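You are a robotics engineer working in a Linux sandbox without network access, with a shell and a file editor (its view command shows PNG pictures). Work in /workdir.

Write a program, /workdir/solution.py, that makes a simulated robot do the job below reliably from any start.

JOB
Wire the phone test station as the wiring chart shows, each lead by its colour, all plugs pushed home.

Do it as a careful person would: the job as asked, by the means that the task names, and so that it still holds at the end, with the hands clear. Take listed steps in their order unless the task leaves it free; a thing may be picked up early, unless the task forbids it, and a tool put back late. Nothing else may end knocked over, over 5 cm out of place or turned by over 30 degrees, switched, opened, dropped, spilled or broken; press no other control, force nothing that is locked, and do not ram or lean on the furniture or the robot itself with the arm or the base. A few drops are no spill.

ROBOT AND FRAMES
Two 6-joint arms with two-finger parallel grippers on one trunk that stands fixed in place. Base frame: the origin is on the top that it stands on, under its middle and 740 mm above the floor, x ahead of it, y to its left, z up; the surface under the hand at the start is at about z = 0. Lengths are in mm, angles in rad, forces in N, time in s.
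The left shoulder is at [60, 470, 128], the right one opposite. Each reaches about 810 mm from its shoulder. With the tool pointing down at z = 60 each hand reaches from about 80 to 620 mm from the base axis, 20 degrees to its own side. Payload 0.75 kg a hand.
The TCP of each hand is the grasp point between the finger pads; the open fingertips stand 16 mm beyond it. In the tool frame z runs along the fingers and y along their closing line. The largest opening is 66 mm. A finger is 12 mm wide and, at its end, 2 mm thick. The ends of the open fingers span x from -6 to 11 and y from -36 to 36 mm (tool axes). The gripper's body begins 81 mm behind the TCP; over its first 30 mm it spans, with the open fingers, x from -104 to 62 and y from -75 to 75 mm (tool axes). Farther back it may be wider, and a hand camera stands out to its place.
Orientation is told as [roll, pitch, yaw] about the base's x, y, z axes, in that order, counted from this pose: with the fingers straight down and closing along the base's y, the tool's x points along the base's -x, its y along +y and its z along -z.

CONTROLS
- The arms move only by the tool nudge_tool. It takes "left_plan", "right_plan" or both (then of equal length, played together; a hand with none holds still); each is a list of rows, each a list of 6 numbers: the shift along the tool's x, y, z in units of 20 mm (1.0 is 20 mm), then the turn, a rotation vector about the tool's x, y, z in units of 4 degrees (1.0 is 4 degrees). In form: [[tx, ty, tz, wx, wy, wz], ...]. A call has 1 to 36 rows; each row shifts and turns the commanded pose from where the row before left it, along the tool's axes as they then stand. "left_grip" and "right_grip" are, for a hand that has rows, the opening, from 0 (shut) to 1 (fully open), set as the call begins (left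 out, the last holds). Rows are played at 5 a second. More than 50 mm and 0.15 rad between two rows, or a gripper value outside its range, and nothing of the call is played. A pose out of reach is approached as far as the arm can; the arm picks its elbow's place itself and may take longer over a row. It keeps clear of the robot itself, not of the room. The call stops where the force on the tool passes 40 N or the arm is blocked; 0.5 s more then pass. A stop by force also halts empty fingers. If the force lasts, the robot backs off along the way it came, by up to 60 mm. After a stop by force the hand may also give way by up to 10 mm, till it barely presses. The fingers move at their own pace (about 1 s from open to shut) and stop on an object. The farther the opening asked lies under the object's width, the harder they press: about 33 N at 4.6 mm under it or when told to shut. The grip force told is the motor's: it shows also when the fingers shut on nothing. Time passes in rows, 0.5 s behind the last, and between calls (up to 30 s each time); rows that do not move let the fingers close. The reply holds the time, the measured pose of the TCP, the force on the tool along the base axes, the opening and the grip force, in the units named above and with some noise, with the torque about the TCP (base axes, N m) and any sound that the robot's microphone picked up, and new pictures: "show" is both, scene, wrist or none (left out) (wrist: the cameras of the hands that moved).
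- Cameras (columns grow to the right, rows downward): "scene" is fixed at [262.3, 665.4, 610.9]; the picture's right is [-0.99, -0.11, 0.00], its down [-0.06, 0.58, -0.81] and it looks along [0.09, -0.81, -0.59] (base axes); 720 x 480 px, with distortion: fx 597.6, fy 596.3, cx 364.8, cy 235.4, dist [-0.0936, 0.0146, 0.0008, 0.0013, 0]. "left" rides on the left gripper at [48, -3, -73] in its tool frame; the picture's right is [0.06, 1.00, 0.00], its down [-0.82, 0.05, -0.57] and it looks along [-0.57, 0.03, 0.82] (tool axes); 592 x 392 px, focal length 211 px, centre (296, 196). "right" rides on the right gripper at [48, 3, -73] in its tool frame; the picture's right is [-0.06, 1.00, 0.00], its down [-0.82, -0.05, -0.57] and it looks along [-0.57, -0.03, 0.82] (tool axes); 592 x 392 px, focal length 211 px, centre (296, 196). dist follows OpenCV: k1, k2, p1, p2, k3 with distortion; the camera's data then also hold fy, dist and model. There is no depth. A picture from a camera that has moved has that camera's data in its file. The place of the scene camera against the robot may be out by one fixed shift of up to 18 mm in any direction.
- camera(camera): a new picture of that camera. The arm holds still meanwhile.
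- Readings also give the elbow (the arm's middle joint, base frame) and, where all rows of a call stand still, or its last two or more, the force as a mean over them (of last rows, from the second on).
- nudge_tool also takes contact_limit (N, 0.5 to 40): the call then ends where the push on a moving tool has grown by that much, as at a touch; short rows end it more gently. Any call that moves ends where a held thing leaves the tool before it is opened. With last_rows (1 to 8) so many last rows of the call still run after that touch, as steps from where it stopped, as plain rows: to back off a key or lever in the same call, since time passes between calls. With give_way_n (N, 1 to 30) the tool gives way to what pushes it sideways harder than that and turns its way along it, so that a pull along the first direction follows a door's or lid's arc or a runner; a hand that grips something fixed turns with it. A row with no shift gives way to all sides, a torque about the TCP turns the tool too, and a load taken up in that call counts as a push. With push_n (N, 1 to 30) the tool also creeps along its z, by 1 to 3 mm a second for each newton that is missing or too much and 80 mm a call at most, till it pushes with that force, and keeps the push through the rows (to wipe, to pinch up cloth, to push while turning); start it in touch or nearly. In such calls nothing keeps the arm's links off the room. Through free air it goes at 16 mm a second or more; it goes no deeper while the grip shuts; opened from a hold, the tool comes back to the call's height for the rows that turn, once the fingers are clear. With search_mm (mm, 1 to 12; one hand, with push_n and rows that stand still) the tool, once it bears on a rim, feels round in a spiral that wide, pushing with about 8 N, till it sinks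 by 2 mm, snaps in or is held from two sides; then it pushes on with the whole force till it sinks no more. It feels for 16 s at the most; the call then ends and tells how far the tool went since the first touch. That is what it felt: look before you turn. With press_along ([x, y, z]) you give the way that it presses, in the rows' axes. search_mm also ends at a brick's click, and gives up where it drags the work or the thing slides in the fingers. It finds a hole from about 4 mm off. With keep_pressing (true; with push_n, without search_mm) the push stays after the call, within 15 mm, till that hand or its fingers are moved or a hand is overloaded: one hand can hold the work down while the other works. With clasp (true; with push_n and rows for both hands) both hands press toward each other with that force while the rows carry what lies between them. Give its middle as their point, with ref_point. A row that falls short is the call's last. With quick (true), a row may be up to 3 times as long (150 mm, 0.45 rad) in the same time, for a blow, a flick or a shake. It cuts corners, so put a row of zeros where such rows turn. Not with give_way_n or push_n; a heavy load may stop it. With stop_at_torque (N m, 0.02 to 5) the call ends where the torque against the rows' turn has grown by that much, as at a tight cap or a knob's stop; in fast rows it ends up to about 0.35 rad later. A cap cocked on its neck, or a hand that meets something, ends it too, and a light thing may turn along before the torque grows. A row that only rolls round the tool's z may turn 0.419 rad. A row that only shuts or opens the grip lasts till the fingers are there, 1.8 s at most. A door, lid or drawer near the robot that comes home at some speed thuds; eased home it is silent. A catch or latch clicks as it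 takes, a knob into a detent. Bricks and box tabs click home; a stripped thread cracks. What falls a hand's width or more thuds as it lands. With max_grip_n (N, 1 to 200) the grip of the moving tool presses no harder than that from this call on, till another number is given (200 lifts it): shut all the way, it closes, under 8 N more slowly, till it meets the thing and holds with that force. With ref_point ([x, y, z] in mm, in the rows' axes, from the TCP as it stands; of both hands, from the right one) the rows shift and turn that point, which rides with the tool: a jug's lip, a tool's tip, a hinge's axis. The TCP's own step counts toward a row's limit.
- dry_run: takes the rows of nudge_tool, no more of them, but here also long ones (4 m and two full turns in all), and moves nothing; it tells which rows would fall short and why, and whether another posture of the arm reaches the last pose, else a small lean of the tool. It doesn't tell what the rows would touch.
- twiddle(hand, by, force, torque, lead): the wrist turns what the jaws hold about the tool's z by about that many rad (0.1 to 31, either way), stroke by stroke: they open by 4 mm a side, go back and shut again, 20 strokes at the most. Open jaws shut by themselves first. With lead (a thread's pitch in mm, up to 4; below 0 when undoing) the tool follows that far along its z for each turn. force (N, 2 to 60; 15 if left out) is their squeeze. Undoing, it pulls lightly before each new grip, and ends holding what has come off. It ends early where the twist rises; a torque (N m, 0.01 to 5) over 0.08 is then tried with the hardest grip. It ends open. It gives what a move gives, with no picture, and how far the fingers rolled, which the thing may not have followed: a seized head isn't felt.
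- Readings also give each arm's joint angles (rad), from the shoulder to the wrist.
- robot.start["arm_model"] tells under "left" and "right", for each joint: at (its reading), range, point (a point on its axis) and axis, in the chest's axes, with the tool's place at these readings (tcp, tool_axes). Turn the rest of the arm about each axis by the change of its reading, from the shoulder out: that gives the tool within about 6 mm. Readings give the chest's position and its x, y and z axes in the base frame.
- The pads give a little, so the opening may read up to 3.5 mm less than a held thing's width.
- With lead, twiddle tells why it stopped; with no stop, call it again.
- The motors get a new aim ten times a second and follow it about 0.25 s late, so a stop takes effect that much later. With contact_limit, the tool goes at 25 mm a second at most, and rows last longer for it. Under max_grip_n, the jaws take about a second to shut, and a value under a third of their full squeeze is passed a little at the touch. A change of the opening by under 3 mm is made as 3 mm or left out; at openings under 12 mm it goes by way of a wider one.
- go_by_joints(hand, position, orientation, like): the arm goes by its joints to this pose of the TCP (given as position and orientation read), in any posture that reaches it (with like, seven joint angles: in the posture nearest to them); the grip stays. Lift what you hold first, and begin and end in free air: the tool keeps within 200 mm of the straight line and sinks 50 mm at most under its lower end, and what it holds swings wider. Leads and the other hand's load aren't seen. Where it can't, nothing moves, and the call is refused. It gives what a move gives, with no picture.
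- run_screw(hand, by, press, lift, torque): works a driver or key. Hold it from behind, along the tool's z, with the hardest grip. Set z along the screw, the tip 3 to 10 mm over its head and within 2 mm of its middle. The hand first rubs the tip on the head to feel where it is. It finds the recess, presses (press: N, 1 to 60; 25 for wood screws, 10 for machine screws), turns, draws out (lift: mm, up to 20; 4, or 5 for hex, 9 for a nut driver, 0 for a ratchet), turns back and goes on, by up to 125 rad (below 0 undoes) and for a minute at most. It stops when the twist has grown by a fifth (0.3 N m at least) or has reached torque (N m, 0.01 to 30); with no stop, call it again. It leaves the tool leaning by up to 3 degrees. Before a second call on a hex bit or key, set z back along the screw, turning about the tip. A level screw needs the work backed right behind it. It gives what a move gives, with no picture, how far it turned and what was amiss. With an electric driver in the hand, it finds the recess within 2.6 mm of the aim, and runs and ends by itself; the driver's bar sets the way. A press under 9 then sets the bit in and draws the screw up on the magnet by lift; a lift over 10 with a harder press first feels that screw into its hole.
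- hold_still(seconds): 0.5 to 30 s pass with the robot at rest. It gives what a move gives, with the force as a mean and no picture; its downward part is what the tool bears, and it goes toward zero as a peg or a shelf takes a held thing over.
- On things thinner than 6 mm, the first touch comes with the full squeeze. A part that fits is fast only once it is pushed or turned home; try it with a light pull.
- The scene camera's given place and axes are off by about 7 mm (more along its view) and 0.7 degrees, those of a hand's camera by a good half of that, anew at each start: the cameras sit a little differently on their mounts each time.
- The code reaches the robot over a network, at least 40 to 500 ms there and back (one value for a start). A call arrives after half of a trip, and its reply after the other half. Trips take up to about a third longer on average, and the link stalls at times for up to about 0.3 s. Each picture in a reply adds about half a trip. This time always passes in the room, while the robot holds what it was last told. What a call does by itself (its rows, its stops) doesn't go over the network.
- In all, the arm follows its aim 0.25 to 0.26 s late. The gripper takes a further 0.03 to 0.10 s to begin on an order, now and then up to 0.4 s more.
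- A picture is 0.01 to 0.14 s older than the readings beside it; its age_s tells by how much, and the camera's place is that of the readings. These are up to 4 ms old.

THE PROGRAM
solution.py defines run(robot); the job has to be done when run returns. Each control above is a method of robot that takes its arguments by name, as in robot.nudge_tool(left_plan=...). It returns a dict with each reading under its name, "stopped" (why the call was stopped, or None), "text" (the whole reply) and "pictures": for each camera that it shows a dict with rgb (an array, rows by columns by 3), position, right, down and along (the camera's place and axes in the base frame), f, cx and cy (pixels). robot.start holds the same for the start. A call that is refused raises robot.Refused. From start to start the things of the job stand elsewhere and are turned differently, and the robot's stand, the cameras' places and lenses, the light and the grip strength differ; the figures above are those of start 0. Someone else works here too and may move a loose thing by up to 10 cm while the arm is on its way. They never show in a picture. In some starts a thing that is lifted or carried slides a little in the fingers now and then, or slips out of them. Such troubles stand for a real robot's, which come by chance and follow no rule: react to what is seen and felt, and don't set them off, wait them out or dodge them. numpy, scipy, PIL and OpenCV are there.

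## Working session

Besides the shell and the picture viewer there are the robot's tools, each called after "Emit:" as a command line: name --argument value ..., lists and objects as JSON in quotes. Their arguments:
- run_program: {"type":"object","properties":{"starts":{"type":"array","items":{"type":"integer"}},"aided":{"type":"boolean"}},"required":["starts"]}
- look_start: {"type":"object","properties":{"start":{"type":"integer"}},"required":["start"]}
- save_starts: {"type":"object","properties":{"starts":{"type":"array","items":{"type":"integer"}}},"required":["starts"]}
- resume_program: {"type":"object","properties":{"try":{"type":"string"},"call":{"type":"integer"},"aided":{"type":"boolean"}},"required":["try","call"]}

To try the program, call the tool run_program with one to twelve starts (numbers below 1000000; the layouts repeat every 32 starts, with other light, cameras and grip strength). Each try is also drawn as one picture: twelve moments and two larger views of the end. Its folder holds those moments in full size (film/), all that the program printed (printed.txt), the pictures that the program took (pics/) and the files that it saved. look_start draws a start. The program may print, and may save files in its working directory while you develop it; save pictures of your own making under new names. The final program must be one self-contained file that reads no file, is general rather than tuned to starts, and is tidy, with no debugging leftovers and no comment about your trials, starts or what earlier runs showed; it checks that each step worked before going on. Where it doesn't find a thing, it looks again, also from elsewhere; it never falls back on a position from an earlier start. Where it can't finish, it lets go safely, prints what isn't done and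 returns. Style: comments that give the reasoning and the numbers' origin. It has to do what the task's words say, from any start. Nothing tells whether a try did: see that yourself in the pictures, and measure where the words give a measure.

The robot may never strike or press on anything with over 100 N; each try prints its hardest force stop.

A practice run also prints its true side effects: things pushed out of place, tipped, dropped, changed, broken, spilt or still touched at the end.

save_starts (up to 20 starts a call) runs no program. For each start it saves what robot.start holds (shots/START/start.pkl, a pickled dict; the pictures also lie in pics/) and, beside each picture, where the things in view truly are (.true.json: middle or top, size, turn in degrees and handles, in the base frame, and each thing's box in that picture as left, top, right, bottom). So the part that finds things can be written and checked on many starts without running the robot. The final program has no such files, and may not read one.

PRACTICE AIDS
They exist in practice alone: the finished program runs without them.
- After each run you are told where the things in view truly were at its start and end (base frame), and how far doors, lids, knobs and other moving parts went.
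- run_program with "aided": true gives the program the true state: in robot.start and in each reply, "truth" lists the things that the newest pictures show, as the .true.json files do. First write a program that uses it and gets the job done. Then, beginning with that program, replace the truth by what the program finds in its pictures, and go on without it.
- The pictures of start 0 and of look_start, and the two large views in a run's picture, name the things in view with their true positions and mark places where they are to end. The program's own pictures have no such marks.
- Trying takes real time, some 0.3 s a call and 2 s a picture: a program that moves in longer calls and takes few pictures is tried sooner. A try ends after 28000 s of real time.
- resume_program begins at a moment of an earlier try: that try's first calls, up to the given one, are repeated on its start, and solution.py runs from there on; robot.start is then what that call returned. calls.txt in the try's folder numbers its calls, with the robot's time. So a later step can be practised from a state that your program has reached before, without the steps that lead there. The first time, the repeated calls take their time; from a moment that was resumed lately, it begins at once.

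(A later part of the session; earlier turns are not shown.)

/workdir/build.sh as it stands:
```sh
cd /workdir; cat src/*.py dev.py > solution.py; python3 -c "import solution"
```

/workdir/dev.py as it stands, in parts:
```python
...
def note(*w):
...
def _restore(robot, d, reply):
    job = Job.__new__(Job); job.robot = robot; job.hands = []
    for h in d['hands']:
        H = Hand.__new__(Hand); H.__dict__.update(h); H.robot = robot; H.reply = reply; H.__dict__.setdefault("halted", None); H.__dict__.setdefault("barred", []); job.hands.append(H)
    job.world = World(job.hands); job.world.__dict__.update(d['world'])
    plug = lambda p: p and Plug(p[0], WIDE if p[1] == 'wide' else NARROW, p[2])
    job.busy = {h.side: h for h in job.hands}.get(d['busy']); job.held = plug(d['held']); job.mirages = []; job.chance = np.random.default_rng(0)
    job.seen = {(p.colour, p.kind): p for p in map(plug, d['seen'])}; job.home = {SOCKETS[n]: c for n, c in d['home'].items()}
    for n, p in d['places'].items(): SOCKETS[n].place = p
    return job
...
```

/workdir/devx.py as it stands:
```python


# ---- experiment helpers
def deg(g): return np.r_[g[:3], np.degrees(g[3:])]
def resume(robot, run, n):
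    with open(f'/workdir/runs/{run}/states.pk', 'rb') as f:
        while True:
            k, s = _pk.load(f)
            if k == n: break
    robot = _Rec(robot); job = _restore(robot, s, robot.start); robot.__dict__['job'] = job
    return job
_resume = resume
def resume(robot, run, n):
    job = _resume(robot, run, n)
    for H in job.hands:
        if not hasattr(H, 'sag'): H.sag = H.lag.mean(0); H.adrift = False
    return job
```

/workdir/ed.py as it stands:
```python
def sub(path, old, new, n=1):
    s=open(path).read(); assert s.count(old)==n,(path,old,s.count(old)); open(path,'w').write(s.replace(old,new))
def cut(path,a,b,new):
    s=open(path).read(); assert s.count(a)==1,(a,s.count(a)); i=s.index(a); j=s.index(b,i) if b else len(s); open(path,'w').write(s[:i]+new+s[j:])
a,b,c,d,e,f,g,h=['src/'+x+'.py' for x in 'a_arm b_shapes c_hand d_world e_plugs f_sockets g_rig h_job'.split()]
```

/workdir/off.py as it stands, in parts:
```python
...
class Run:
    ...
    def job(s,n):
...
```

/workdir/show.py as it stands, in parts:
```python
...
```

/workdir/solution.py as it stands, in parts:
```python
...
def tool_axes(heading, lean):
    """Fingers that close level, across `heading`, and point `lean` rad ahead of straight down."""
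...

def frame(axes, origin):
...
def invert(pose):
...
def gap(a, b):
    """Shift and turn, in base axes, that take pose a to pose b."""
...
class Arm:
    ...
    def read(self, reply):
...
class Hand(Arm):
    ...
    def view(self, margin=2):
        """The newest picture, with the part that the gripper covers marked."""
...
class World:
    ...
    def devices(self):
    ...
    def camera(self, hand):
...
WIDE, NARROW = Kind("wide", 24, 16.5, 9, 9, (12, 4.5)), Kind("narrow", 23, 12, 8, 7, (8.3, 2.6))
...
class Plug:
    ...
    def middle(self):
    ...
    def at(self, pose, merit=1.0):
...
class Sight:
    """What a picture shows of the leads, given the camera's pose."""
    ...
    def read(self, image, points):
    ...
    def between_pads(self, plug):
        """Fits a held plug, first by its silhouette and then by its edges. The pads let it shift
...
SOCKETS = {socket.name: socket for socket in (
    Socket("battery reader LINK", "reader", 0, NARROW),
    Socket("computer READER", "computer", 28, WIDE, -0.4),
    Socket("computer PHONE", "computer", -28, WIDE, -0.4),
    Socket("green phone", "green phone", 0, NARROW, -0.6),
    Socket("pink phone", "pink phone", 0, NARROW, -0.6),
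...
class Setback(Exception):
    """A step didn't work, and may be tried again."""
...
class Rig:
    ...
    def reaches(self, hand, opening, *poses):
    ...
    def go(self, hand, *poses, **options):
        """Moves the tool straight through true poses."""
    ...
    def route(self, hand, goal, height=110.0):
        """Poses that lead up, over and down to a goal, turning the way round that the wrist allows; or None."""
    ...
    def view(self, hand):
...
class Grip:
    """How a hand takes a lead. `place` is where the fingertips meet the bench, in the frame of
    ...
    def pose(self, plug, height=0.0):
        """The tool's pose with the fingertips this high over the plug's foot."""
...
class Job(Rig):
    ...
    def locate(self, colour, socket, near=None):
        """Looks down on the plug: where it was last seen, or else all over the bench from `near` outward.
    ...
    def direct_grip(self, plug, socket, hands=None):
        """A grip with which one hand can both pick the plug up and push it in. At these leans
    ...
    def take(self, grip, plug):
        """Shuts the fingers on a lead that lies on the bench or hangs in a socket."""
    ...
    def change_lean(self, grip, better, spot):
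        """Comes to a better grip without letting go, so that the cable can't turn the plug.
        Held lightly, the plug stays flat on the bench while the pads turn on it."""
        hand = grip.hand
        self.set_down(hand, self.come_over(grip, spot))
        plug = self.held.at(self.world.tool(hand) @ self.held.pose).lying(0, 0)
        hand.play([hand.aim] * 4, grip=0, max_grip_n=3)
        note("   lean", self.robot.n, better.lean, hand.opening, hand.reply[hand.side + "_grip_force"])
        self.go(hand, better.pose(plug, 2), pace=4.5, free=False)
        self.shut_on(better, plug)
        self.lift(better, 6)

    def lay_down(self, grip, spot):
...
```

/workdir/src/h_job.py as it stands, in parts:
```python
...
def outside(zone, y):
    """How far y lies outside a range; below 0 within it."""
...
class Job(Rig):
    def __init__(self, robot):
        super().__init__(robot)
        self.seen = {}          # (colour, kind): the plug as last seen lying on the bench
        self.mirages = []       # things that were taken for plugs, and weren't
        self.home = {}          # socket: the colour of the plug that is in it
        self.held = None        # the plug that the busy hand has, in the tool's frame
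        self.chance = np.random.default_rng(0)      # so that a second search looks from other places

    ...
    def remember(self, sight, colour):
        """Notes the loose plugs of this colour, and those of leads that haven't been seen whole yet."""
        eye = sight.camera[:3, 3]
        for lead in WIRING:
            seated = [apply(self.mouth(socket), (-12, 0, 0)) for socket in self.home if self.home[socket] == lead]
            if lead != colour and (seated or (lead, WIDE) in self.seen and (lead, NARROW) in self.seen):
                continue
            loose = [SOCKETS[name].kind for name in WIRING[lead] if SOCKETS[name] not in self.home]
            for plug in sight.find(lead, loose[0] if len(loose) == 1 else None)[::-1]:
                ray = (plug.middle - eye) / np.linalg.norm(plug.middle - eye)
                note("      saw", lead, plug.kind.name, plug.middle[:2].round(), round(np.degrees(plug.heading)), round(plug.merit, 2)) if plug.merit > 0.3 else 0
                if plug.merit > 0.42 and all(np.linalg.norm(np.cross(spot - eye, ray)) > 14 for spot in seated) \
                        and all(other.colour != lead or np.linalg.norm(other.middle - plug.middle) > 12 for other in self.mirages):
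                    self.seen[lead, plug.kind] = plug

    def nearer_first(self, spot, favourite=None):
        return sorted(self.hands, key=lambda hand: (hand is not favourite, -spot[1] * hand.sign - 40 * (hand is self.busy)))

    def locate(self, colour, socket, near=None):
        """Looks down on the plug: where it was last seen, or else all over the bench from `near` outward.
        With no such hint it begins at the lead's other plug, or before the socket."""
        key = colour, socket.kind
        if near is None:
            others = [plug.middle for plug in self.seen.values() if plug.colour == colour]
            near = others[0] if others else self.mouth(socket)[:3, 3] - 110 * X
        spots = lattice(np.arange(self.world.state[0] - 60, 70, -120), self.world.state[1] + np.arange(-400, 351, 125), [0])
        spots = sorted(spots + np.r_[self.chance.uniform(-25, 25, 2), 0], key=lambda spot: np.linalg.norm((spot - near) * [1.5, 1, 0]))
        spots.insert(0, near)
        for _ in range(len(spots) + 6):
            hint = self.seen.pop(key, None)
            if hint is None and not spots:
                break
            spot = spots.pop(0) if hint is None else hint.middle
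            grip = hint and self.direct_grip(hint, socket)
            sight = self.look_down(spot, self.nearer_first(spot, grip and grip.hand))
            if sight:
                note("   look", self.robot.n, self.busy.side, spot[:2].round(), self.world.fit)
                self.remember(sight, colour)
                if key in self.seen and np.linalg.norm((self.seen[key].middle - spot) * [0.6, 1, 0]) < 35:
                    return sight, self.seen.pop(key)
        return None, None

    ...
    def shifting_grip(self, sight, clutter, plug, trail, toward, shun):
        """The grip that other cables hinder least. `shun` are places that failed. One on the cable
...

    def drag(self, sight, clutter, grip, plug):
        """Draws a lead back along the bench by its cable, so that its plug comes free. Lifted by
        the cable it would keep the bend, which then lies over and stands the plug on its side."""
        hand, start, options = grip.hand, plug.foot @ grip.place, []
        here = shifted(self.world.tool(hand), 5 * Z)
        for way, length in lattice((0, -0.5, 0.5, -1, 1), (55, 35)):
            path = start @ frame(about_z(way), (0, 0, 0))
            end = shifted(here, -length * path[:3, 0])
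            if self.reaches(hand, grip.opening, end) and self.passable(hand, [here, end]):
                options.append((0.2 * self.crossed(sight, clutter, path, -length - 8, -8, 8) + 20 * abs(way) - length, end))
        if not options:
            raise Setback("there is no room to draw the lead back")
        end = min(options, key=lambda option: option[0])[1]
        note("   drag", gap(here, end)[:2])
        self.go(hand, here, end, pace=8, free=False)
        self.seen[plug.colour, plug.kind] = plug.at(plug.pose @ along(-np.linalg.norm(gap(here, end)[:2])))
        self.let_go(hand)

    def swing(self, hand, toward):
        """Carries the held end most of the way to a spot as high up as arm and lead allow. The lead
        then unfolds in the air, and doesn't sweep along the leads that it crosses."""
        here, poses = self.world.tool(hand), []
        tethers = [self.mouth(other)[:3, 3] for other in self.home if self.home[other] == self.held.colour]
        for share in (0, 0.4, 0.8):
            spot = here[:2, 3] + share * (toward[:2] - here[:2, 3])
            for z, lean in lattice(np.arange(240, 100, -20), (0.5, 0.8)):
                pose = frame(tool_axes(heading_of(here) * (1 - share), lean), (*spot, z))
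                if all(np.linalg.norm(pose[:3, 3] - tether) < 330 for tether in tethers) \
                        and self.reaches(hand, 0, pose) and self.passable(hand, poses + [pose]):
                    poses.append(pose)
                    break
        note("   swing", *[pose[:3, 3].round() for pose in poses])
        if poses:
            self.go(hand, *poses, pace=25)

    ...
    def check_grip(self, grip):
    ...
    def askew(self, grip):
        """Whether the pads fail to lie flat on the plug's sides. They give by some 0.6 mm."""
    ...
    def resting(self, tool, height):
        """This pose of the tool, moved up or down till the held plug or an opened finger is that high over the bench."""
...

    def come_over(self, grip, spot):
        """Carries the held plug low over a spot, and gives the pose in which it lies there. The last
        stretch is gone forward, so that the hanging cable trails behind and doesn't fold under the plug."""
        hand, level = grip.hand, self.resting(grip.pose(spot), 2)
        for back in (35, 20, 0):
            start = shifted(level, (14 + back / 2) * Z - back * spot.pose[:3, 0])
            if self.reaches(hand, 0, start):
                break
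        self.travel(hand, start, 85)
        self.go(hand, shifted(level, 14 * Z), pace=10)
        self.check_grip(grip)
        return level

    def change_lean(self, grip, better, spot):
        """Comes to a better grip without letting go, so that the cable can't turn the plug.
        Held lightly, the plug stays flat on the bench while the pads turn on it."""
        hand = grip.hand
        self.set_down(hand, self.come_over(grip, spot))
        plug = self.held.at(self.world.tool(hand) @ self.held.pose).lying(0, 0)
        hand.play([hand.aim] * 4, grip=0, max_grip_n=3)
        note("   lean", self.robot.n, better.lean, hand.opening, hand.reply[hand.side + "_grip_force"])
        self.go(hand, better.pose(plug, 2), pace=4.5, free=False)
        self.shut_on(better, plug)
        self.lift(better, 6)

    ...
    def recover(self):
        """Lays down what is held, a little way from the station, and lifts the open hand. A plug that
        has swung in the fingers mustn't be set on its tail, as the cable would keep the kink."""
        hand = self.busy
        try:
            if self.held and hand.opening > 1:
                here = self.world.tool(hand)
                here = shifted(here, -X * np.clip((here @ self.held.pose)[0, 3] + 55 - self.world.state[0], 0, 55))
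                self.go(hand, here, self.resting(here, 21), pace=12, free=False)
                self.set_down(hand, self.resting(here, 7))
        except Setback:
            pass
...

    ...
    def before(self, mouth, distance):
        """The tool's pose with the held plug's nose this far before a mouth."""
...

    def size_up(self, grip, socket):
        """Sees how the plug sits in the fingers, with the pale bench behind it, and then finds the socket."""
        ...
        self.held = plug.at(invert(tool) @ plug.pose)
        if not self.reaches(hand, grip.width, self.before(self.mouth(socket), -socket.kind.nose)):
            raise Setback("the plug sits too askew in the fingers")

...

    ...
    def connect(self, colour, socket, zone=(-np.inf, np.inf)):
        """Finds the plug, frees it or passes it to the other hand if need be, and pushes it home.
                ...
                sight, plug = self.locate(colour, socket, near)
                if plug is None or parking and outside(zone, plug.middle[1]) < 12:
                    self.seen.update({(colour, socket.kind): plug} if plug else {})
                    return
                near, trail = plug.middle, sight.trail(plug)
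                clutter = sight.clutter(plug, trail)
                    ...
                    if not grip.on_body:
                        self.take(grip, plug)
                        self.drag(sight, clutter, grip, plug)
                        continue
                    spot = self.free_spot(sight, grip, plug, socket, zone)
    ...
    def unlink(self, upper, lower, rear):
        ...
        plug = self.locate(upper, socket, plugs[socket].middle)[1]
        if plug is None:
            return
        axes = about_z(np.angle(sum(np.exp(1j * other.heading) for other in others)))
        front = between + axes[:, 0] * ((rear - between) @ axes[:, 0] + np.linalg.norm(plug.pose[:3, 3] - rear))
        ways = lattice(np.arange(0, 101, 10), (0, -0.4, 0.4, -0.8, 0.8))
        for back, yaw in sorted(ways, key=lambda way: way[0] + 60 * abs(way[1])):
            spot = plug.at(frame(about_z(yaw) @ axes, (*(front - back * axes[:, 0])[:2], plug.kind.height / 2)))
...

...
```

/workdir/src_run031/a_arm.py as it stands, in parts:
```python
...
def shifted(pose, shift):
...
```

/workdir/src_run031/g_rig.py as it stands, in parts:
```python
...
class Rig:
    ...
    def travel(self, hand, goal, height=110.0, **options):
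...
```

```bash
cd /workdir && python3 - <<'E'
from ed import *
sub(h,'''        self.go(hand, better.pose(plug, 2), pace=4.5, free=False)
''','''        # With the tips just off the bench the plug goes along for the first 0.15 rad.
        beyond = Grip(hand, better.lean + 0.15, plug.kind).pose(plug, 2)
        self.go(hand, *[beyond] * self.reaches(hand, 0, beyond), better.pose(plug, 2), pace=4.5, free=False)
''')
E
cat > xc.py <<'E'
def run(robot):
    self = resume(robot, "031_start86", 296); socket = SOCKETS["battery reader LINK"]
    grip = Grip(self.hands[0], 0.1, NARROW); grip.shut = 11.4
    spot = self.held.at(frame(np.eye(3), (191.5, 274, 4)))
    self.lay_down(grip, spot)
    sight, plug = self.locate("yellow", socket)
    self.take(self.direct_grip(plug, socket), plug)
    print(open('notes.txt').read())
E
cat src/*.py dev.py devx.py xc.py > solution.py; python3 -c "import solution"
```

```text
(no output)
```

Emit:
resume_program --try "031_start86" --call 296 --aided true

```text
start 86: the program ran to its end; ended at 671 s after 15 calls; force stops 0; side effects: st yellow lead narrow is still touched; picture: runs/035_start86/film.png
truly, at the start (base frame, mm): yellow test lead middle [141.0, 118.0, 4.0]; wide yellow plug middle [243.0, 178.0, 5.0], turned -74.0 degrees; narrow yellow plug middle [261.0, 111.0, 4.0], turned -74.0 degrees; black test lead middle [111.0, 235.0, 2.0]; wide black plug middle [189.0, 328.0, 5.0], turned -56.0 degrees; narrow black plug middle [226.0, 269.0, 4.0], turned -56.0 degrees; red test lead middle [75.0, -163.0, 2.0]; wide red plug middle [193.0, -132.0, 5.0], turned -92.0 degrees; narrow red plug middle [189.0, -202.0, 4.0], turned -92.0 degrees; blue test lead middle [-13.0, 131.0, 2.0];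 wide blue plug middle [108.0, 129.0, 5.0], turned -108.0 degrees; narrow blue plug middle [86.0, 62.0, 4.0], turned -108.0 degrees; wiring chart middle [527.0, 144.0, 162.0], turned -92.0 degrees; yellow cloth middle [232.0, 673.0, 25.0], its own corners [[273.0, 561.0, 3.0], [257.0, 669.0, 11.0], [119.0, 748.0, 3.0], [317.0, 737.0, 3.0]], 27% lying open; power bank shell middle [215.0, -825.0, 17.0], turned 0.0 degrees
truly, at the end (base frame, mm): yellow test lead middle [160.0, 205.0, 24.0]; wide yellow plug middle [280.0, 248.0, 40.0], turned 90.0 degrees; narrow yellow plug middle [183.0, 269.0, 7.0], turned 12.0 degrees; black test lead middle [178.0, 115.0, 23.0]; wide black plug middle [280.0, 192.0, 40.0], turned -91.0 degrees; narrow black plug middle [279.0, 0.0, 40.0], turned -91.0 degrees; red test lead middle [200.0, 9.0, 23.0]; wide red plug middle [280.0, -91.0, 40.0], turned -92.0 degrees; narrow red plug middle [279.0, 100.0, 40.0], turned -89.0 degrees; blue test lead middle [175.0, -170.0, 22.0]; wide blue plug middle [280.0, -215.0, 40.0], turned -91.0 degrees; narrow blue plug middle [279.0, -139.0, 40.0], turned -90.0 degrees; wiring chart middle [527.0, 144.0, 162.0], turned -92.0 degrees; yellow cloth middle [232.0, 673.0, 25.0], its own corners [[273.0, 561.0, 3.0], [257.0, 669.0, 11.0], [119.0, 748.0, 3.0], [317.0, 737.0, 3.0]], 27% lying open
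   look 7 left [180. 274.] (89, 111)
      saw yellow narrow [183. 274.] 21 0.82
   hover 8 0.92 [  1.2  -0.1   2.4 -61.3 -26.4  -1.5] (118, 141)
   hover 11 0.97 [ 0.1  0.1  0.1  0.6 -0.1 -0.1] (33, 43)
   down [-0.6 -0.4  1.7] [-3.9  1.9 14.1]
   shut 15 6.8 [-0.2 -1.8  1.9] [-0.4 -0.7  2.8]
```

```bash
cd /workdir && python3 - <<'E'
from ed import *
cut(h,'''    def come_over(self, grip, spot):''','''    def change_lean''','''    def come_over(self, grip, spot):
        """Carries the held plug low over a spot, and gives the pose in which it lies there."""
        level = self.resting(grip.pose(spot), 2)
        self.travel(grip.hand, shifted(level, 14 * Z), 85)
        self.check_grip(grip)
        return level

''')
E
sh build.sh; python3 sm.py 031 55 56 47 | fold -w 230; awk '$1+0>=70 || f {f=1; print}' runs/031_start55/notes.txt | grep -v "push\|nose\|wiggle" | cut -c1-170 | sed -n 1,60p
```

```text
== 47 | S red/blue| PASS yellow black 344| 21 Y>READER c0 P shift| 39 Y>battery c0 P shift| 55 Y>battery c0 P shift| PASS red blue -1| 61 R>OUT c10 P shift| 77 R>green c0 - +| 121 B>IN c0 +| 146 B>POWER c0 +| 174 R>OUT c0 shift| 1
91 R>OUT c0 +| 219 K>pink c0 +| 247 K>PHONE c0 +| 276 Y>READER c0 shift-CABLE w1.7| 285 Y>READER c0 shift-CABLE w2.0| 295 Y>READER c0 +| 319 Y>battery c0 +
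== 55 | S yellow/blue| PASS yellow black 240| 21 Y>READER c0 P shift| 39 Y>battery c48 P shift| PASS blue red -269| 61 B>IN c0 P shift| 80 B>POWER c0 !90 the plug doesn't sit well in the| 113 R>OUT c0 +| 137 R>green c0 - +| 171 B>
IN c102 !177 stopped in row 4 (right hand): the| 180 B>IN c112 shift| 197 B>IN c0 !206 stopped in row 6 (right hand): the| 209 B>IN c0 +| 236 B>POWER c0 +| 266 K>pink c19 shift| 286 K>pink c0 +| 313 K>PHONE c17 +| 339 Y>battery c0
 +| 364 Y>READER c196 +
== 56 | S yellow/blue blue/yellow| 21 Y>battery c0 UNLINK| S blue/yellow| PASS blue red -238| 51 B>IN c0 P shift| 71 B>POWER c37 +| 95 R>OUT c0 +| PASS black yellow -63| 126 K>pink c0 P shift| 147 K>PHONE c0 P shift| 166 Y>READER 
c0 +| 190 Y>battery c0 +| 215 K>PHONE c0 shift| 234 K>PHONE c0 +| 262 K>pink c0 +| 286 R>green c115 shift| 304 R>green c0 shift| 323 R>green c0 shift| 340 R>green c0 !350 the plug doesn't sit well in the| 356 R>green c0 +| 381 B>I
N c0 +| I 413 pink 0.51 1.0 -1
80 blue charger POWER [243. -52.] 35 merit 0.75 crossed 0 ('right', 0.5) 
   pull 6
   hover 81 0.94 [ 0.7  0.  -0.1 -0.9  0.6  0. ] (161, 202)
   hover 84 0.98 [ 0.  -0.  -0.2  0.2  2.   0.1] (43, 65)
   down [ 1.2 -0.6 -0.4] [-1.1 -1.6  3.6]
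   shut 87 15.8 [-0.5  1.  -0.7] [-0.1  0.   3.3]
   free 88 271 0.0
   swing [237. -53. 240.] [ 219. -157.  240.] [ 201. -261.  240.]
   held 90 0.6 [ -0.3  -0.    1.    0.  -16.1  -0.1]
SETBACK 90 the plug doesn't sit well in the fingers
   look 96 right [ 219. -313.] (95, 101)
      saw blue wide [ 202. -311.] 13 0.31
   look 97 right [ 215. -303.] (101, 108)
      saw blue wide [ 197. -312.] 13 0.3
   look 98 right [ 215. -428.] (19, 24)
      saw blue wide [ 206. -307.] -14 0.49
   look 99 right [ 206. -307.] (98, 105)
      saw blue wide [ 201. -311.] 13 0.34
   look 100 right [ 215. -178.] (120, 133)
      saw blue wide [ 208. -320.] -13 0.39
   look 101 right [  95. -303.] (28, 31)
      saw blue wide [ 211. -314.] -15 0.35
   look 102 right [  95. -178.] (60, 67)
   look 103 right [215. -53.] (108, 123)
   look 104 right [ 95. -53.] (7, 7)
   look 106 left [215.  72.] (87, 108)
   look 107 left [95. 72.] (16, 16)
   look 108 left [215. 197.] (111, 136)
   look 109 left [ 95. 197.] (37, 50)
   look 110 left [215. 322.] (49, 53)
   look 111 left [ 95. 322.] (10, 10)
   look 113 right [ 162. -173.] (134, 151)
      saw red narrow [ 199. -235.] 33 0.77
      saw red wide [ 160. -175.] 17 0.87
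113 red meter OUT [ 160. -175.] 17 merit 0.87 crossed 0 ('right', 0.5) 
   pull 6
   hover 114 0.89 [-0.1  0.9 -0.1  0.1 -0.3 -0.5] (139, 206)
   hover 117 0.98 [ 1.3 -0.1 -0.5 -0.7  3.4  0. ] (30, 57)
   down [ 0.5 -0.2  0.2] [ 0.4 -1.3  4.1]
   shut 120 15.8 [-0.4  0.7  0.3] [-0.1  0.   3.6]
   free 121 275 0.0
   held 122 1.0 [ 0.1 -0.1  0.   0.   0.2  0.2]
   socket 123 0.84 (27, 47) [0.4 0.2]
   socket 124 0.65 (57, 71) [0.2 0.5]
   peck (0, 0)
      load 128 [ 2.2  0.4 -0.1] [-5.9 -1.7  0. ] None
   press 134 snap [ 9.3  0.1 -0.1] [ 1.6  2.4 -1.6]
   look 137 right [ 199. -235.] (117, 142)
      saw red narrow [ 250. -248.] 9 0.8
      saw blue wide [ 202. -311.] -41 0.44
137 red green phone [ 250. -248.] 9 merit 0.8 crossed 0 ('right', 0.5) 
   pull 6
   hover 138 0.84 [-0.5  0.3  0.1  0.7  0.1  0.5] (135, 150)
   hover 141 0.97 [-0.8  0.2  0.2  0.2  0.7 -0. ] (25, 27)
   down [ 0.1 -0.1 -0. ] [-2.3 -2.1  8. ]
   shut 144 11.3 [-0.4  2.1 -0.2] [-1.1  0.1  5.9]
   free 145 165 0.0
   held 146 1.0 [ 0.1 -0.1  0.3  0.  -3.2  0.3]
   socket 147 0.87 (52, 66) [ 0.2 -0.2]
   socket 148 0.84 (47, 59) [-0.4 -0.2]
```

```bash
cd /workdir && python3 show.py 31 55 88,90,96,98,99,100,171,172,175,180,197,206 && python3 tr.py 31 55 85 240
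```

```text
Kw
Kn
Yw
Yn
Bw 93:(208,-315,18;0) 145:(210,-324,10;0) 186:(201,-341,8;0) 191:(190,-342,15;0) 192:(164,-321,5;0) 222:(176,-325,7;0) 231:(188,-328,7;0)
Bn 89:(200,-316,8;0) 192:(170,-236,20;0) 194:(169,-237,6;0) 206:(168,-225,4;0) 223:(256,-240,40;0) 225:(269,-239,40;0)
Rw 148:(280,-191,40;0)
Rn 125:(236,-245,4;0) 132:(248,-249,4;0) 149:(269,1,40;0)
```

View /workdir/view/a.png

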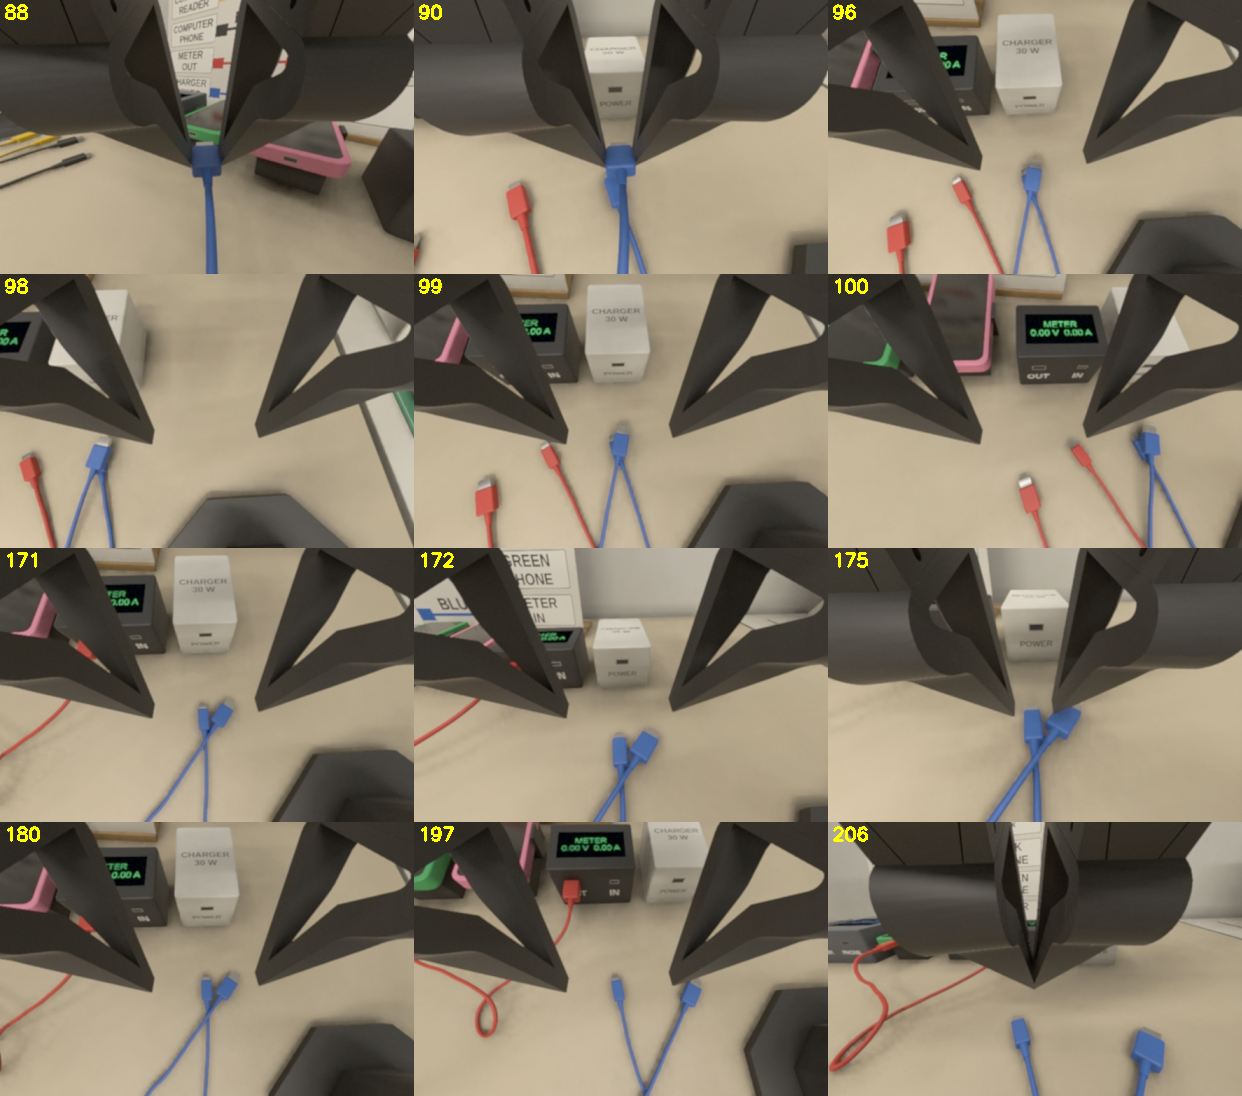

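```bash
cd /workdir && awk '/^171 /,/^236 /' runs/031_start55/notes.txt | grep -v "push\|nose\|wiggle" | cut -c1-250; cat lg.py; python3 lg.py 31 55 198 208 | cut -c1-250; python3 show.py 31 55 198,201,206,209,210
```

```text
171 blue meter IN [ 203. -308.] 1 merit 0.43 crossed 102 ('right', 0.25) 
   pull 6
   hover 172 0.54 [-0.2  0.5 -0.1 -0.7  0.2 -0. ] (95, 106)
   hover 175 0.66 [-1.1 -0.1 -0.3  0.1  0.5  0.1] (46, 47)
SETBACK 177 stopped in row 4 (right hand): the force on the tool passed its limit at 41 N (the readings are from after the stop); the commanded pose is now the measured one
   look 180 right [ 203. -308.] (101, 108)
      saw blue narrow [ 205. -311.] 0 0.53
      saw blue wide [ 206. -334.] -39 0.69
180 blue meter IN [ 205. -311.] 0 merit 0.53 crossed 112 ('right', 0.25) 
   shift grip right 0.3 [-10.   0.] 251.7 41
   spot [ 165. -234.] 0
   pull 6
   hover 181 0.76 [-0.5  0.5 -0.   0.   0.2 -0.1] (92, 103)
   hover 184 0.83 [-0.6  0.  -0.2  0.2  0.4  0.1] (40, 41)
   down [ 0.2  1.8 -0. ] [-0.1  0.4  1. ]
   down [ 0.1  1.5 -0.3] [0.5 0.6 2.5]
   down [ 0.1  1.6 -0.4] [-3.3 -0.8 10.5]
   shut 190 11.4 [ 0.3  1.8 -0.4] [-0.4  0.7  3.5]
   free 191 166 0.0
   look 197 right [ 165. -234.] (111, 131)
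      saw blue wide [ 159. -320.] -33 0.68
      saw blue narrow [ 170. -236.] 8 0.72
197 blue meter IN [ 170. -236.] 8 merit 0.72 crossed 0 ('right', 0.5) 
   pull 6
   hover 198 0.88 [-0.3  0.7  0.   0.6  0.6  0. ] (129, 172)
   hover 201 0.97 [-1.8 -0.   0.7 -0.1  1.2 -0. ] (29, 29)
   down [-0.2 -0.7 -0.5] [-0.8  0.3  1.6]
   down [-0.2 -0.6 -1.3] [-0.9 -0.9  3.8]
   shut 205 11.3 [-0.2 -1.2 -1. ] [ 0.  -0.6  4. ]
SETBACK 206 stopped in row 6 (right hand): the held thing left the tool; the commanded pose is now the measured one
   look 209 right [ 172. -236.] (114, 140)
      saw blue wide [ 157. -318.] -34 0.71
      saw blue narrow [ 167. -223.] 22 0.75
209 blue meter IN [ 167. -223.] 22 merit 0.75 crossed 0 ('right', 0.5) 
   pull 6
   hover 210 0.87 [ 0.1  1.2  0.  -0.2  0.3 -0.1] (153, 219)
   hover 213 0.97 [-1.3 -0.2  1.  -0.3  1.5 -0.2] (33, 45)
   down [-0.  -0.3  0.3] [0.5 0.  1. ]
   down [-0.1 -0.5  0.1] [0.2 0.2 1. ]
   down [-0.2 -0.7  0. ] [0.3 0.3 1. ]
   down [-0.  -0.6 -0.6] [-1.4 -0.6  4. ]
   shut 219 11.3 [ 0.6 -0.1 -0.7] [-1.2 -1.7  6.2]
   free 220 165 0.0
   held 221 1.0 [ 0.7 -0.2  0.3  0.   0.1  0.1]
   socket 222 0.87 (27, 38) [0.2 0. ]
   socket 223 0.82 (57, 68) None
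   peck (0, 0)
      load 226 [ 0.3  0.7 -0.1] [-6.4 -0.9 -1.2] None
   press 233 snap [ 6.7 -0.6  0.1] [ 1.3  0.5 -0.8]
   look 236 right [ 157. -318.] (73, 81)
      saw blue wide [ 187. -328.] -95 0.71
236 blue charger POWER [ 187. -328.] -95 merit 0.71 crossed 0 ('right', 0.5) 
import sys
from off import *
# lg.py RUN START a b : calls a..b with true tool pose
run,start,a,b=map(int,sys.argv[1:5]); R=Run(run,start)
np.set_printoptions(suppress=True,precision=1,linewidth=220)
for n in range(a,b+1):
    name,k,o=R.L[n]
    if n not in R.S: break
    J=R.job(n); side=[s for s in('left','right') if s+'_plan' in k]
    H=[h for h in J.hands if h.side==(side[0] if side else k.get('camera',J.busy.side))][0]; T=J.world.tool(H)
    tip=apply(T,TIP_NEAR*[1,0,1])
    print(n,H.side[0],len(k.get(H.side+'_plan',[])),'g',k.get(H.side+'_grip') and round(66*k[H.side+'_grip']),'tip',tip,'hd',round(np.degrees(heading_of(T))),'lean',round(float(np.arccos(-T[2,2])),2),'F',o[H.side+'_contact_force'],'w',o[H.side+'_gripper_width'],o[H.side+'_grip_force'],'P' if o.get('pictures') else '',o.get('heard',''),(o['stopped'] or '')[:110])
198 r 12 g 66 tip [ 166.9 -237.2   55.4] hd 8 lean 0.5 F [0.0, 0.3, 0.7] w 65.7 0.0 P  
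199 r 5 g 2 tip [ 167.1 -235.5   51.1] hd 8 lean 0.5 F [1.1, -0.1, 1.8] w 1.8 0.0   
200 r 4 g None tip [ 167.2 -235.1   18.3] hd 8 lean 0.5 F [0.1, -0.7, 0.6] w 1.8 0.2   
201 r 3 g 24 tip [ 166.1 -235.2   17.3] hd 8 lean 0.5 F [-0.5, 0.7, 0.5] w 23.8 0.3 P  
202 r 2 g None tip [ 164.6 -235.9   13.3] hd 8 lean 0.5 F [-0.9, 0.0, 0.7] w 23.8 0.0   
203 r 4 g None tip [ 164.7 -236.5    0.5] hd 8 lean 0.5 F [-0.8, 0.3, 1.6] w 23.8 0.0   
204 r 3 g None tip [ 164.7 -236.5   -0.3] hd 8 lean 0.5 F [-2.0, -0.8, 4.3] w 23.9 0.2   
205 r 5 g 0.0 tip [ 164.7 -237.1    0. ] hd 8 lean 0.5 F [1.2, -1.0, 3.1] w 11.3 32.8   
206 r 6 g None tip [ 157.6 -237.4   55.8] hd 8 lean 0.5 F [-0.2, 0.4, -1.4] w 0.0 25.7 P  stopped in row 6 (right hand): the held thing left the tool; the commanded pose is now the measured one
207 r 3 g 12 tip [ 157.6 -237.8   55.9] hd 8 lean 0.5 F [-0.2, 0.7, -1.4] w 12.0 0.1   
208 r 5 g None tip [ 152.7 -238.3  108.7] hd 7 lean 0.51 F [0.0, -0.7, -1.0] w 12.0 0.2   
```

View /workdir/view/a.png

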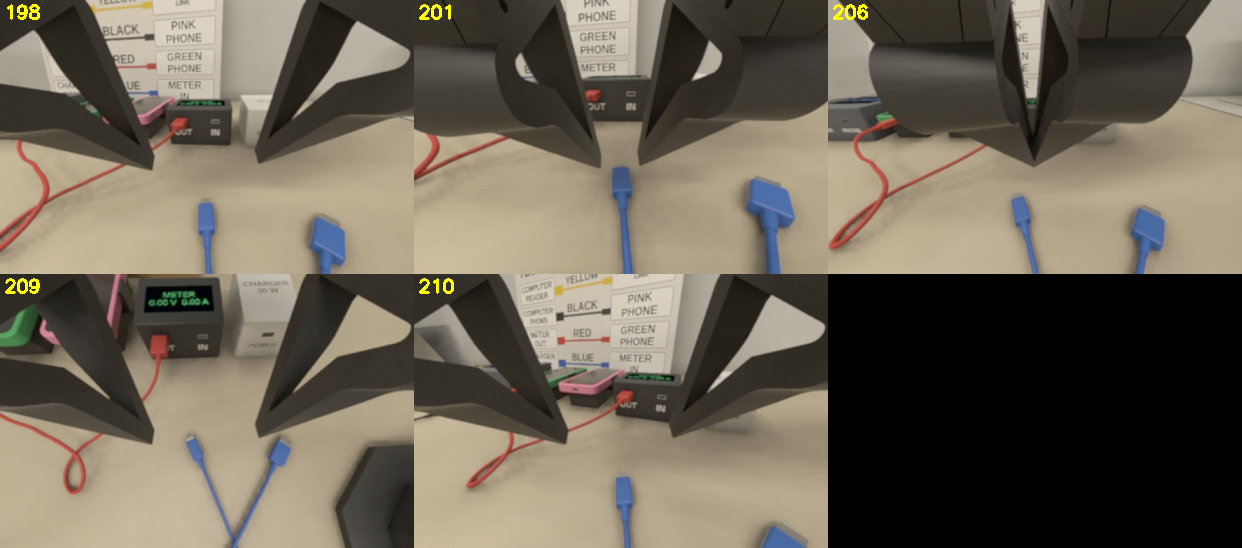

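```bash
cd /workdir && python3 - <<'E'
from ed import *
sub(h,'''        self.mirages = []       # things that were taken for plugs, and weren't
''','''        self.mirages = []       # things that were taken for plugs, and weren't
        self.glimpse = None     # the likeliest thing in the last search that wasn't clearly a plug, with its picture
''')
cut(h,'''                if plug.merit > 0.42 and all(np.linalg.norm(np.cross''','''    def nearer_first''','''                if any(np.linalg.norm(np.cross(spot - eye, ray)) < 14 for spot in seated) \\
                        or any(other.colour == lead and np.linalg.norm(other.middle - plug.middle) < 12 for other in self.mirages):
                    continue
                if plug.merit > 0.42:
                    self.seen[lead, plug.kind] = plug
                elif lead == colour and plug.merit > (self.glimpse[0].merit if self.glimpse else 0.27):
                    self.glimpse = plug, sight

''')
sub(h,'''        key = colour, socket.kind
        if near is None:''','''        key, self.glimpse = (colour, socket.kind), None
        if near is None:''')
cut(h,'''    def drag(self, sight, clutter, grip, plug):''','''        here = shifted(self.world.tool(hand), 5 * Z)''','''    def drag(self, sight, clutter, grip, plug):
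        """Draws a lead back along the bench by its cable, so that its plug comes free. Lifted by
        the cable it would keep the bend, which then lies over and stands the plug on its side."""
        self.take(grip, plug)
        hand, start, options = grip.hand, plug.foot @ grip.place, []
''')
sub(h,'''                        self.take(grip, plug)
                        self.drag(sight, clutter, grip, plug)
''','''                        self.drag(sight, clutter, grip, plug)
''')
sub(h,'''    def swing(self, hand, toward):''','''    def stir(self, plug, sight):
        """Plugs that lie on one another aren't told apart, so one of them is drawn off by its cable."""
        trail = sight.trail(plug)
        clutter = sight.clutter(plug, trail)
        grip = self.shifting_grip(sight, clutter, plug, trail, plug.middle[1], [plug.middle[:2]] * 4)
        note(self.robot.n, plug.colour, "stir it", plug.middle[:2].round(), "STIR crossed 0")
        if not grip.on_body:
            self.drag(sight, clutter, grip, plug)

    def swing(self, hand, toward):''')
sub(h,'''                if plug is None or parking and outside(zone, plug.middle[1]) < 12:
                    self.seen.update({(colour, socket.kind): plug} if plug else {})
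                    return
''','''                if plug is None:
                    return self.glimpse and self.stir(*self.glimpse)
                if parking and outside(zone, plug.middle[1]) < 12:
                    self.seen[colour, socket.kind] = plug
                    return
''')
sub(h,'''                self.go(hand, here, self.resting(here, 21), pace=12, free=False)
''','''                asides = [shifted(here, aside * Y) for aside in (0, 45, -45)]
                here = next((pose for pose in asides if self.reaches(hand, 20, pose) and all(
                    np.linalg.norm((pose[:3, 3] - other.middle)[:2]) > 38 for other in self.seen.values())), here)
                self.go(hand, here, self.resting(here, 21), pace=12, free=False)
''')
sub(h,'''        """Lays down what is held, a little way from the station, and lifts the open hand. A plug that
        has swung in the fingers mustn't be set on its tail, as the cable would keep the kink."""''','''        """Lays down what is held, clear of the station and of other plugs, and lifts the open hand. A plug
        that has swung in the fingers mustn't be set on its tail, as the cable would keep the kink."""''')
cut(h,'''    def size_up(self, grip, socket):''','''        if not self.reaches(hand, grip.width, self.before(''','''    def see_held(self, grip, socket, asides):
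        """Sees how the plug sits in the fingers, with the pale bench behind it. Tells whether it could."""
        hand, mouth = grip.hand, self.mouth(socket)[:3, 3]
        poses = [frame(tool_axes(0, lean), (mouth[0] - back, mouth[1] - aside * hand.sign, 60)) for aside in asides
                 for lean, back in ((0.1, 100), (0.25, 115), (0.1, 80), (0.4, 120), (0.4, 80))]
        height = 60 if abs(self.world.tool(hand)[1, 3] - mouth[1]) < 30 else 90
        pose = next((pose for pose in poses if self.reaches(hand, 0, pose) and self.route(hand, pose, height)),
                    self.before(self.mouth(socket), 30))
        self.travel(hand, pose, height, show="wrist")
        self.check_grip(grip)
        tool = self.world.tool(hand)
        sight = Sight(hand.view(1), self.world.camera(hand), self.world.devices())
        plug = sight.between_pads(self.held.at(tool @ self.held.pose))
        note("   held", self.robot.n, round(plug.merit, 2), gap(np.eye(4), invert(tool @ self.held.pose) @ plug.pose) * [1, 1, 1, 57, 57, 57])
        # Once a plug has swung by over 15 degrees between the pads, its fit can't be trusted.
        if plug.merit < 0.5 or abs(gap(self.held.pose, invert(tool) @ plug.pose)[4]) > 0.26:
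            return False
        self.held = plug.at(invert(tool) @ plug.pose)
        return True

    def size_up(self, grip, socket):
        """Sees how the plug sits in the fingers, and then finds the socket. The lead's other plug may
        lie behind the held one and spoil the fit, so that is tried at a second place."""
        hand = grip.hand
        if self.askew(grip) or not any(self.see_held(grip, socket, asides) for asides in ((0, 40, 80), (50, -45, 95))):
            raise Setback("the plug doesn't sit well in the fingers")
''')
sub('dev.py','job.mirages = [];','job.mirages = []; job.glimpse = None;')
E
grep -n "def size_up" -A22 src/h_job.py
cat > xc.py <<'E'
def run(robot):
    self = resume(robot, "031_start55", 95); socket = SOCKETS["charger POWER"]
    self.held = None
    for _ in range(2): self.connect("blue", socket)
    print(open('notes.txt').read())
E
cat src/*.py dev.py devx.py xc.py > solution.py; python3 -c "import solution"; python3 lg.py 31 55 90 96 | cut -c1-150
```

```text
524:    def size_up(self, grip, socket):
525-        """Sees how the plug sits in the fingers, and then finds the socket. The lead's other plug may
526-        lie behind the held one and spoil the fit, so that is tried at a second place."""
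527-        hand = grip.hand
528-        if self.askew(grip) or not any(self.see_held(grip, socket, asides) for asides in ((0, 40, 80), (50, -45, 95))):
529-            raise Setback("the plug doesn't sit well in the fingers")
530-        if not self.reaches(hand, grip.width, self.before(self.mouth(socket), -socket.kind.nose)):
531-            raise Setback("the plug sits too askew in the fingers")
532-
533-        for distance in (40, 18) if self.passable(hand, [self.before(self.mouth(socket), 40)]) else (18, 14):
534-            self.go(hand, self.before(self.mouth(socket), distance), pace=12, show="wrist")
535-            sight = self.look(hand)
536-            found = socket.find(sight.view, sight.camera, self.mouth(socket))
537-            note("   socket", self.robot.n, round(socket.score, 2), self.world.fit, None if found is None else socket.moved)
538-            if found is not None:
539-                self.world.pin(hand, sight.view, socket.place[:3, 3], found)
540-
541-    def line_up(self, grip, mouth):
542-        """Brings the nose before the mouth. The last stretch is always gone forward, as friction
543-        makes any small move in which a joint turns back go wrong by a millimetre or two."""
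544-        for _ in range(5):
545-            self.go(grip.hand, self.before(mouth, 12), self.before(mouth, 3), pace=4)
546-            note("      nose", self.tip(mouth), grip.hand.force)
90 r 9 g None tip [ 204.1 -312.9   41.1] hd 0 lean 0.09 F [0.2, 1.0, 1.1] w 15.8 33.9 P  
91 r 3 g None tip [ 204.5 -312.4   29.9] hd 0 lean 0.1 F [0.7, -0.6, 0.1] w 15.8 33.1   
92 r 3 g None tip [ 204.  -312.1   23.3] hd 0 lean 0.1 F [-0.1, 0.1, 1.4] w 15.8 32.7   
93 r 3 g None tip [ 203.9 -312.4   15.7] hd 0 lean 0.09 F [0.4, 0.0, 0.3] w 15.8 32.6   
94 r 3 g 28 tip [ 203.9 -312.8   14.9] hd 0 lean 0.1 F [0.4, 0.1, 0.7] w 27.8 0.0   
95 r 5 g None tip [ 201.6 -312.1   71.6] hd 0 lean 0.1 F [0.5, -0.5, -1.9] w 27.8 0.0   
96 r 8 g 66 tip [ 212.6 -314.3   85.3] hd 0 lean 0.31 F [0.4, -0.6, 0.1] w 65.8 0.0 P  
```

Emit:
resume_program --try "031_start55" --call 95 --aided true

```text
start 55: the program ran to its end; ended at 304 s after 44 calls; force stops 0; side effects: none; picture: runs/036_start55/film.png
truly, at the start (base frame, mm): yellow test lead middle [64.0, 101.0, 3.0]; wide yellow plug middle [184.0, 77.0, 5.0], turned -118.0 degrees; narrow yellow plug middle [148.0, 16.0, 5.0], turned -118.0 degrees; black test lead middle [108.0, 192.0, 2.0]; wide black plug middle [229.0, 202.0, 5.0], turned -102.0 degrees; narrow black plug middle [213.0, 134.0, 4.0], turned -102.0 degrees; red test lead middle [83.0, -267.0, 2.0]; wide red plug middle [164.0, -177.0, 5.0], turned -59.0 degrees; narrow red plug middle [199.0, -237.0, 4.0], turned -59.0 degrees; blue test lead middle [156.0, 9.0, 2.0]; wide blue plug middle [278.0, 10.0, 5.0], turned -107.0 degrees; narrow blue plug middle [256.0, -57.0, 4.0], turned -107.0 degrees; wiring chart middle [515.0, 5.0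, 162.0], turned -95.0 degrees
truly, at the end (base frame, mm): yellow test lead middle [94.0, 229.0, 4.0]; wide yellow plug middle [196.0, 291.0, 5.0], turned -70.0 degrees; narrow yellow plug middle [212.0, 243.0, 5.0], turned -73.0 degrees; black test lead middle [106.0, 189.0, 2.0]; wide black plug middle [228.0, 202.0, 5.0], turned -101.0 degrees; narrow black plug middle [212.0, 134.0, 4.0], turned -101.0 degrees; red test lead middle [76.0, -258.0, 2.0]; wide red plug middle [161.0, -177.0, 5.0], turned -72.0 degrees; narrow red plug middle [199.0, -241.0, 4.0], turned -63.0 degrees; blue test lead middle [151.0, -330.0, 11.0]; wide blue plug middle [280.0, -315.0, 40.0], turned -90.0 degrees; narrow blue plug middle [242.0, -329.0, 4.0], turned -61.0 degrees; yellow cloth middle [232.0, 573.0, 25.0], its own corners [[273.0, 461.0, 3.0], [257.0, 569.0, 11.0], [119.0, 648.0, 3.0], [317.0, 637.0, 3.0]], 27% lying open; wiring chart middle [515.0, 5.0, 162.0], turned -95.0 degrees
   look 1 right [ 199. -295.] (105, 116)
      saw blue narrow [ 197. -313.] -19 0.32
      saw blue wide [ 201. -311.] 12 0.32
   look 2 right [ 240. -325.] (77, 78)
      saw blue wide [ 205. -312.] -15 0.44
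2 blue charger POWER [ 205. -312.] -15 merit 0.44 crossed 25 ('right', 0.5) 
   pull 6
   hover 3 0.72 [ 4.2 -0.5  1.8  5.  24.2  1.1] (71, 78)
   hover 6 0.5 [-2.3 -0.   0.9 -0.   0.   0.2] (31, 35)
   down [-0.5 -0.2 -0.6] [-0.6 -0.6  2.5]
   down [-0.4 -0.1 -0.8] [-0.4 -0.5  3.8]
   shut 10 15.8 [-0.3  0.8 -0.8] [0.1 0.4 5.8]
   free 11 269 0.0
   held 12 0.55 [  0.6  -0.1   1.9  -0.1 -21.3   0.4]
   held 13 0.74 [  0.7  -0.1   2.1  -0.2 -26.1   0.5]
SETBACK 13 the plug doesn't sit well in the fingers
   look 19 right [ 198. -265.] (128, 144)
      saw blue wide [ 186. -265.] 2 0.75
      saw blue narrow [ 201. -313.] 16 0.81
19 blue charger POWER [ 186. -265.] 2 merit 0.75 crossed 30 ('right', 0.5) 
   pull 6
   hover 20 0.86 [-0.9 -0.1 -0.   0.3  1.2  0.2] (116, 139)
   hover 23 0.95 [-0.4 -0.  -0.3  1.   1.7 -0.3] (47, 60)
   down [1.3 0.9 0.7] [-0.6  0.   2.1]
   down [1.3 1.  0.6] [0.1 0.1 2.5]
   down [1.4 1.2 0.5] [-0.8 -1.3  4.5]
   shut 28 15.8 [ 1.1  2.1 -0.3] [-0.6  0.5  5.6]
   free 29 268 0.0
   held 30 0.85 [-0.3 -0.  -0.2 -0.1  1.4  0.2]
   socket 31 0.97 (26, 32) [-0.8 -0. ]
   socket 32 0.91 (38, 47) [ 0.1 -0.4]
   peck (0, 0)
      nose [-4.1  1.5 -0.3] [-0.8 -0.7 -0.6]
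      nose [-3.3  0.4 -0.1] [-1.2 -1.6 -0.7]
      load 35 [ 0.5 -0.3  0.1] [-1.   1.4 -6.2] None
      wiggle [ 1.7 -0.3  0.1] [-3.2 -1.  -4.7] None
      push 9 [ 3.  -0.2 -0.1] [-7.7 -1.  -4.5]  None
      push 13 [ 4.1 -0.5 -0.2] [-10.4  -0.7  -5.3]  None
      push 17 [ 6.8 -0.1  0.1] [-10.6   1.5  -5.7]  None
      push 21 [ 8.4 -0.4  0.1] [-23.6  -0.5  -0.6] snap None
      push 27 [ 8.9 -0.4  0.4] [-28.2  -0.9  -0.4] snap None
   press 42 snap [ 9.  -0.1  0.6] [ 5.2  3.4 -6.1]
```

```bash
cd /workdir && sh build.sh && rm -rf src_run037 && cp -r src src_run037
```

```text
(no output)
```

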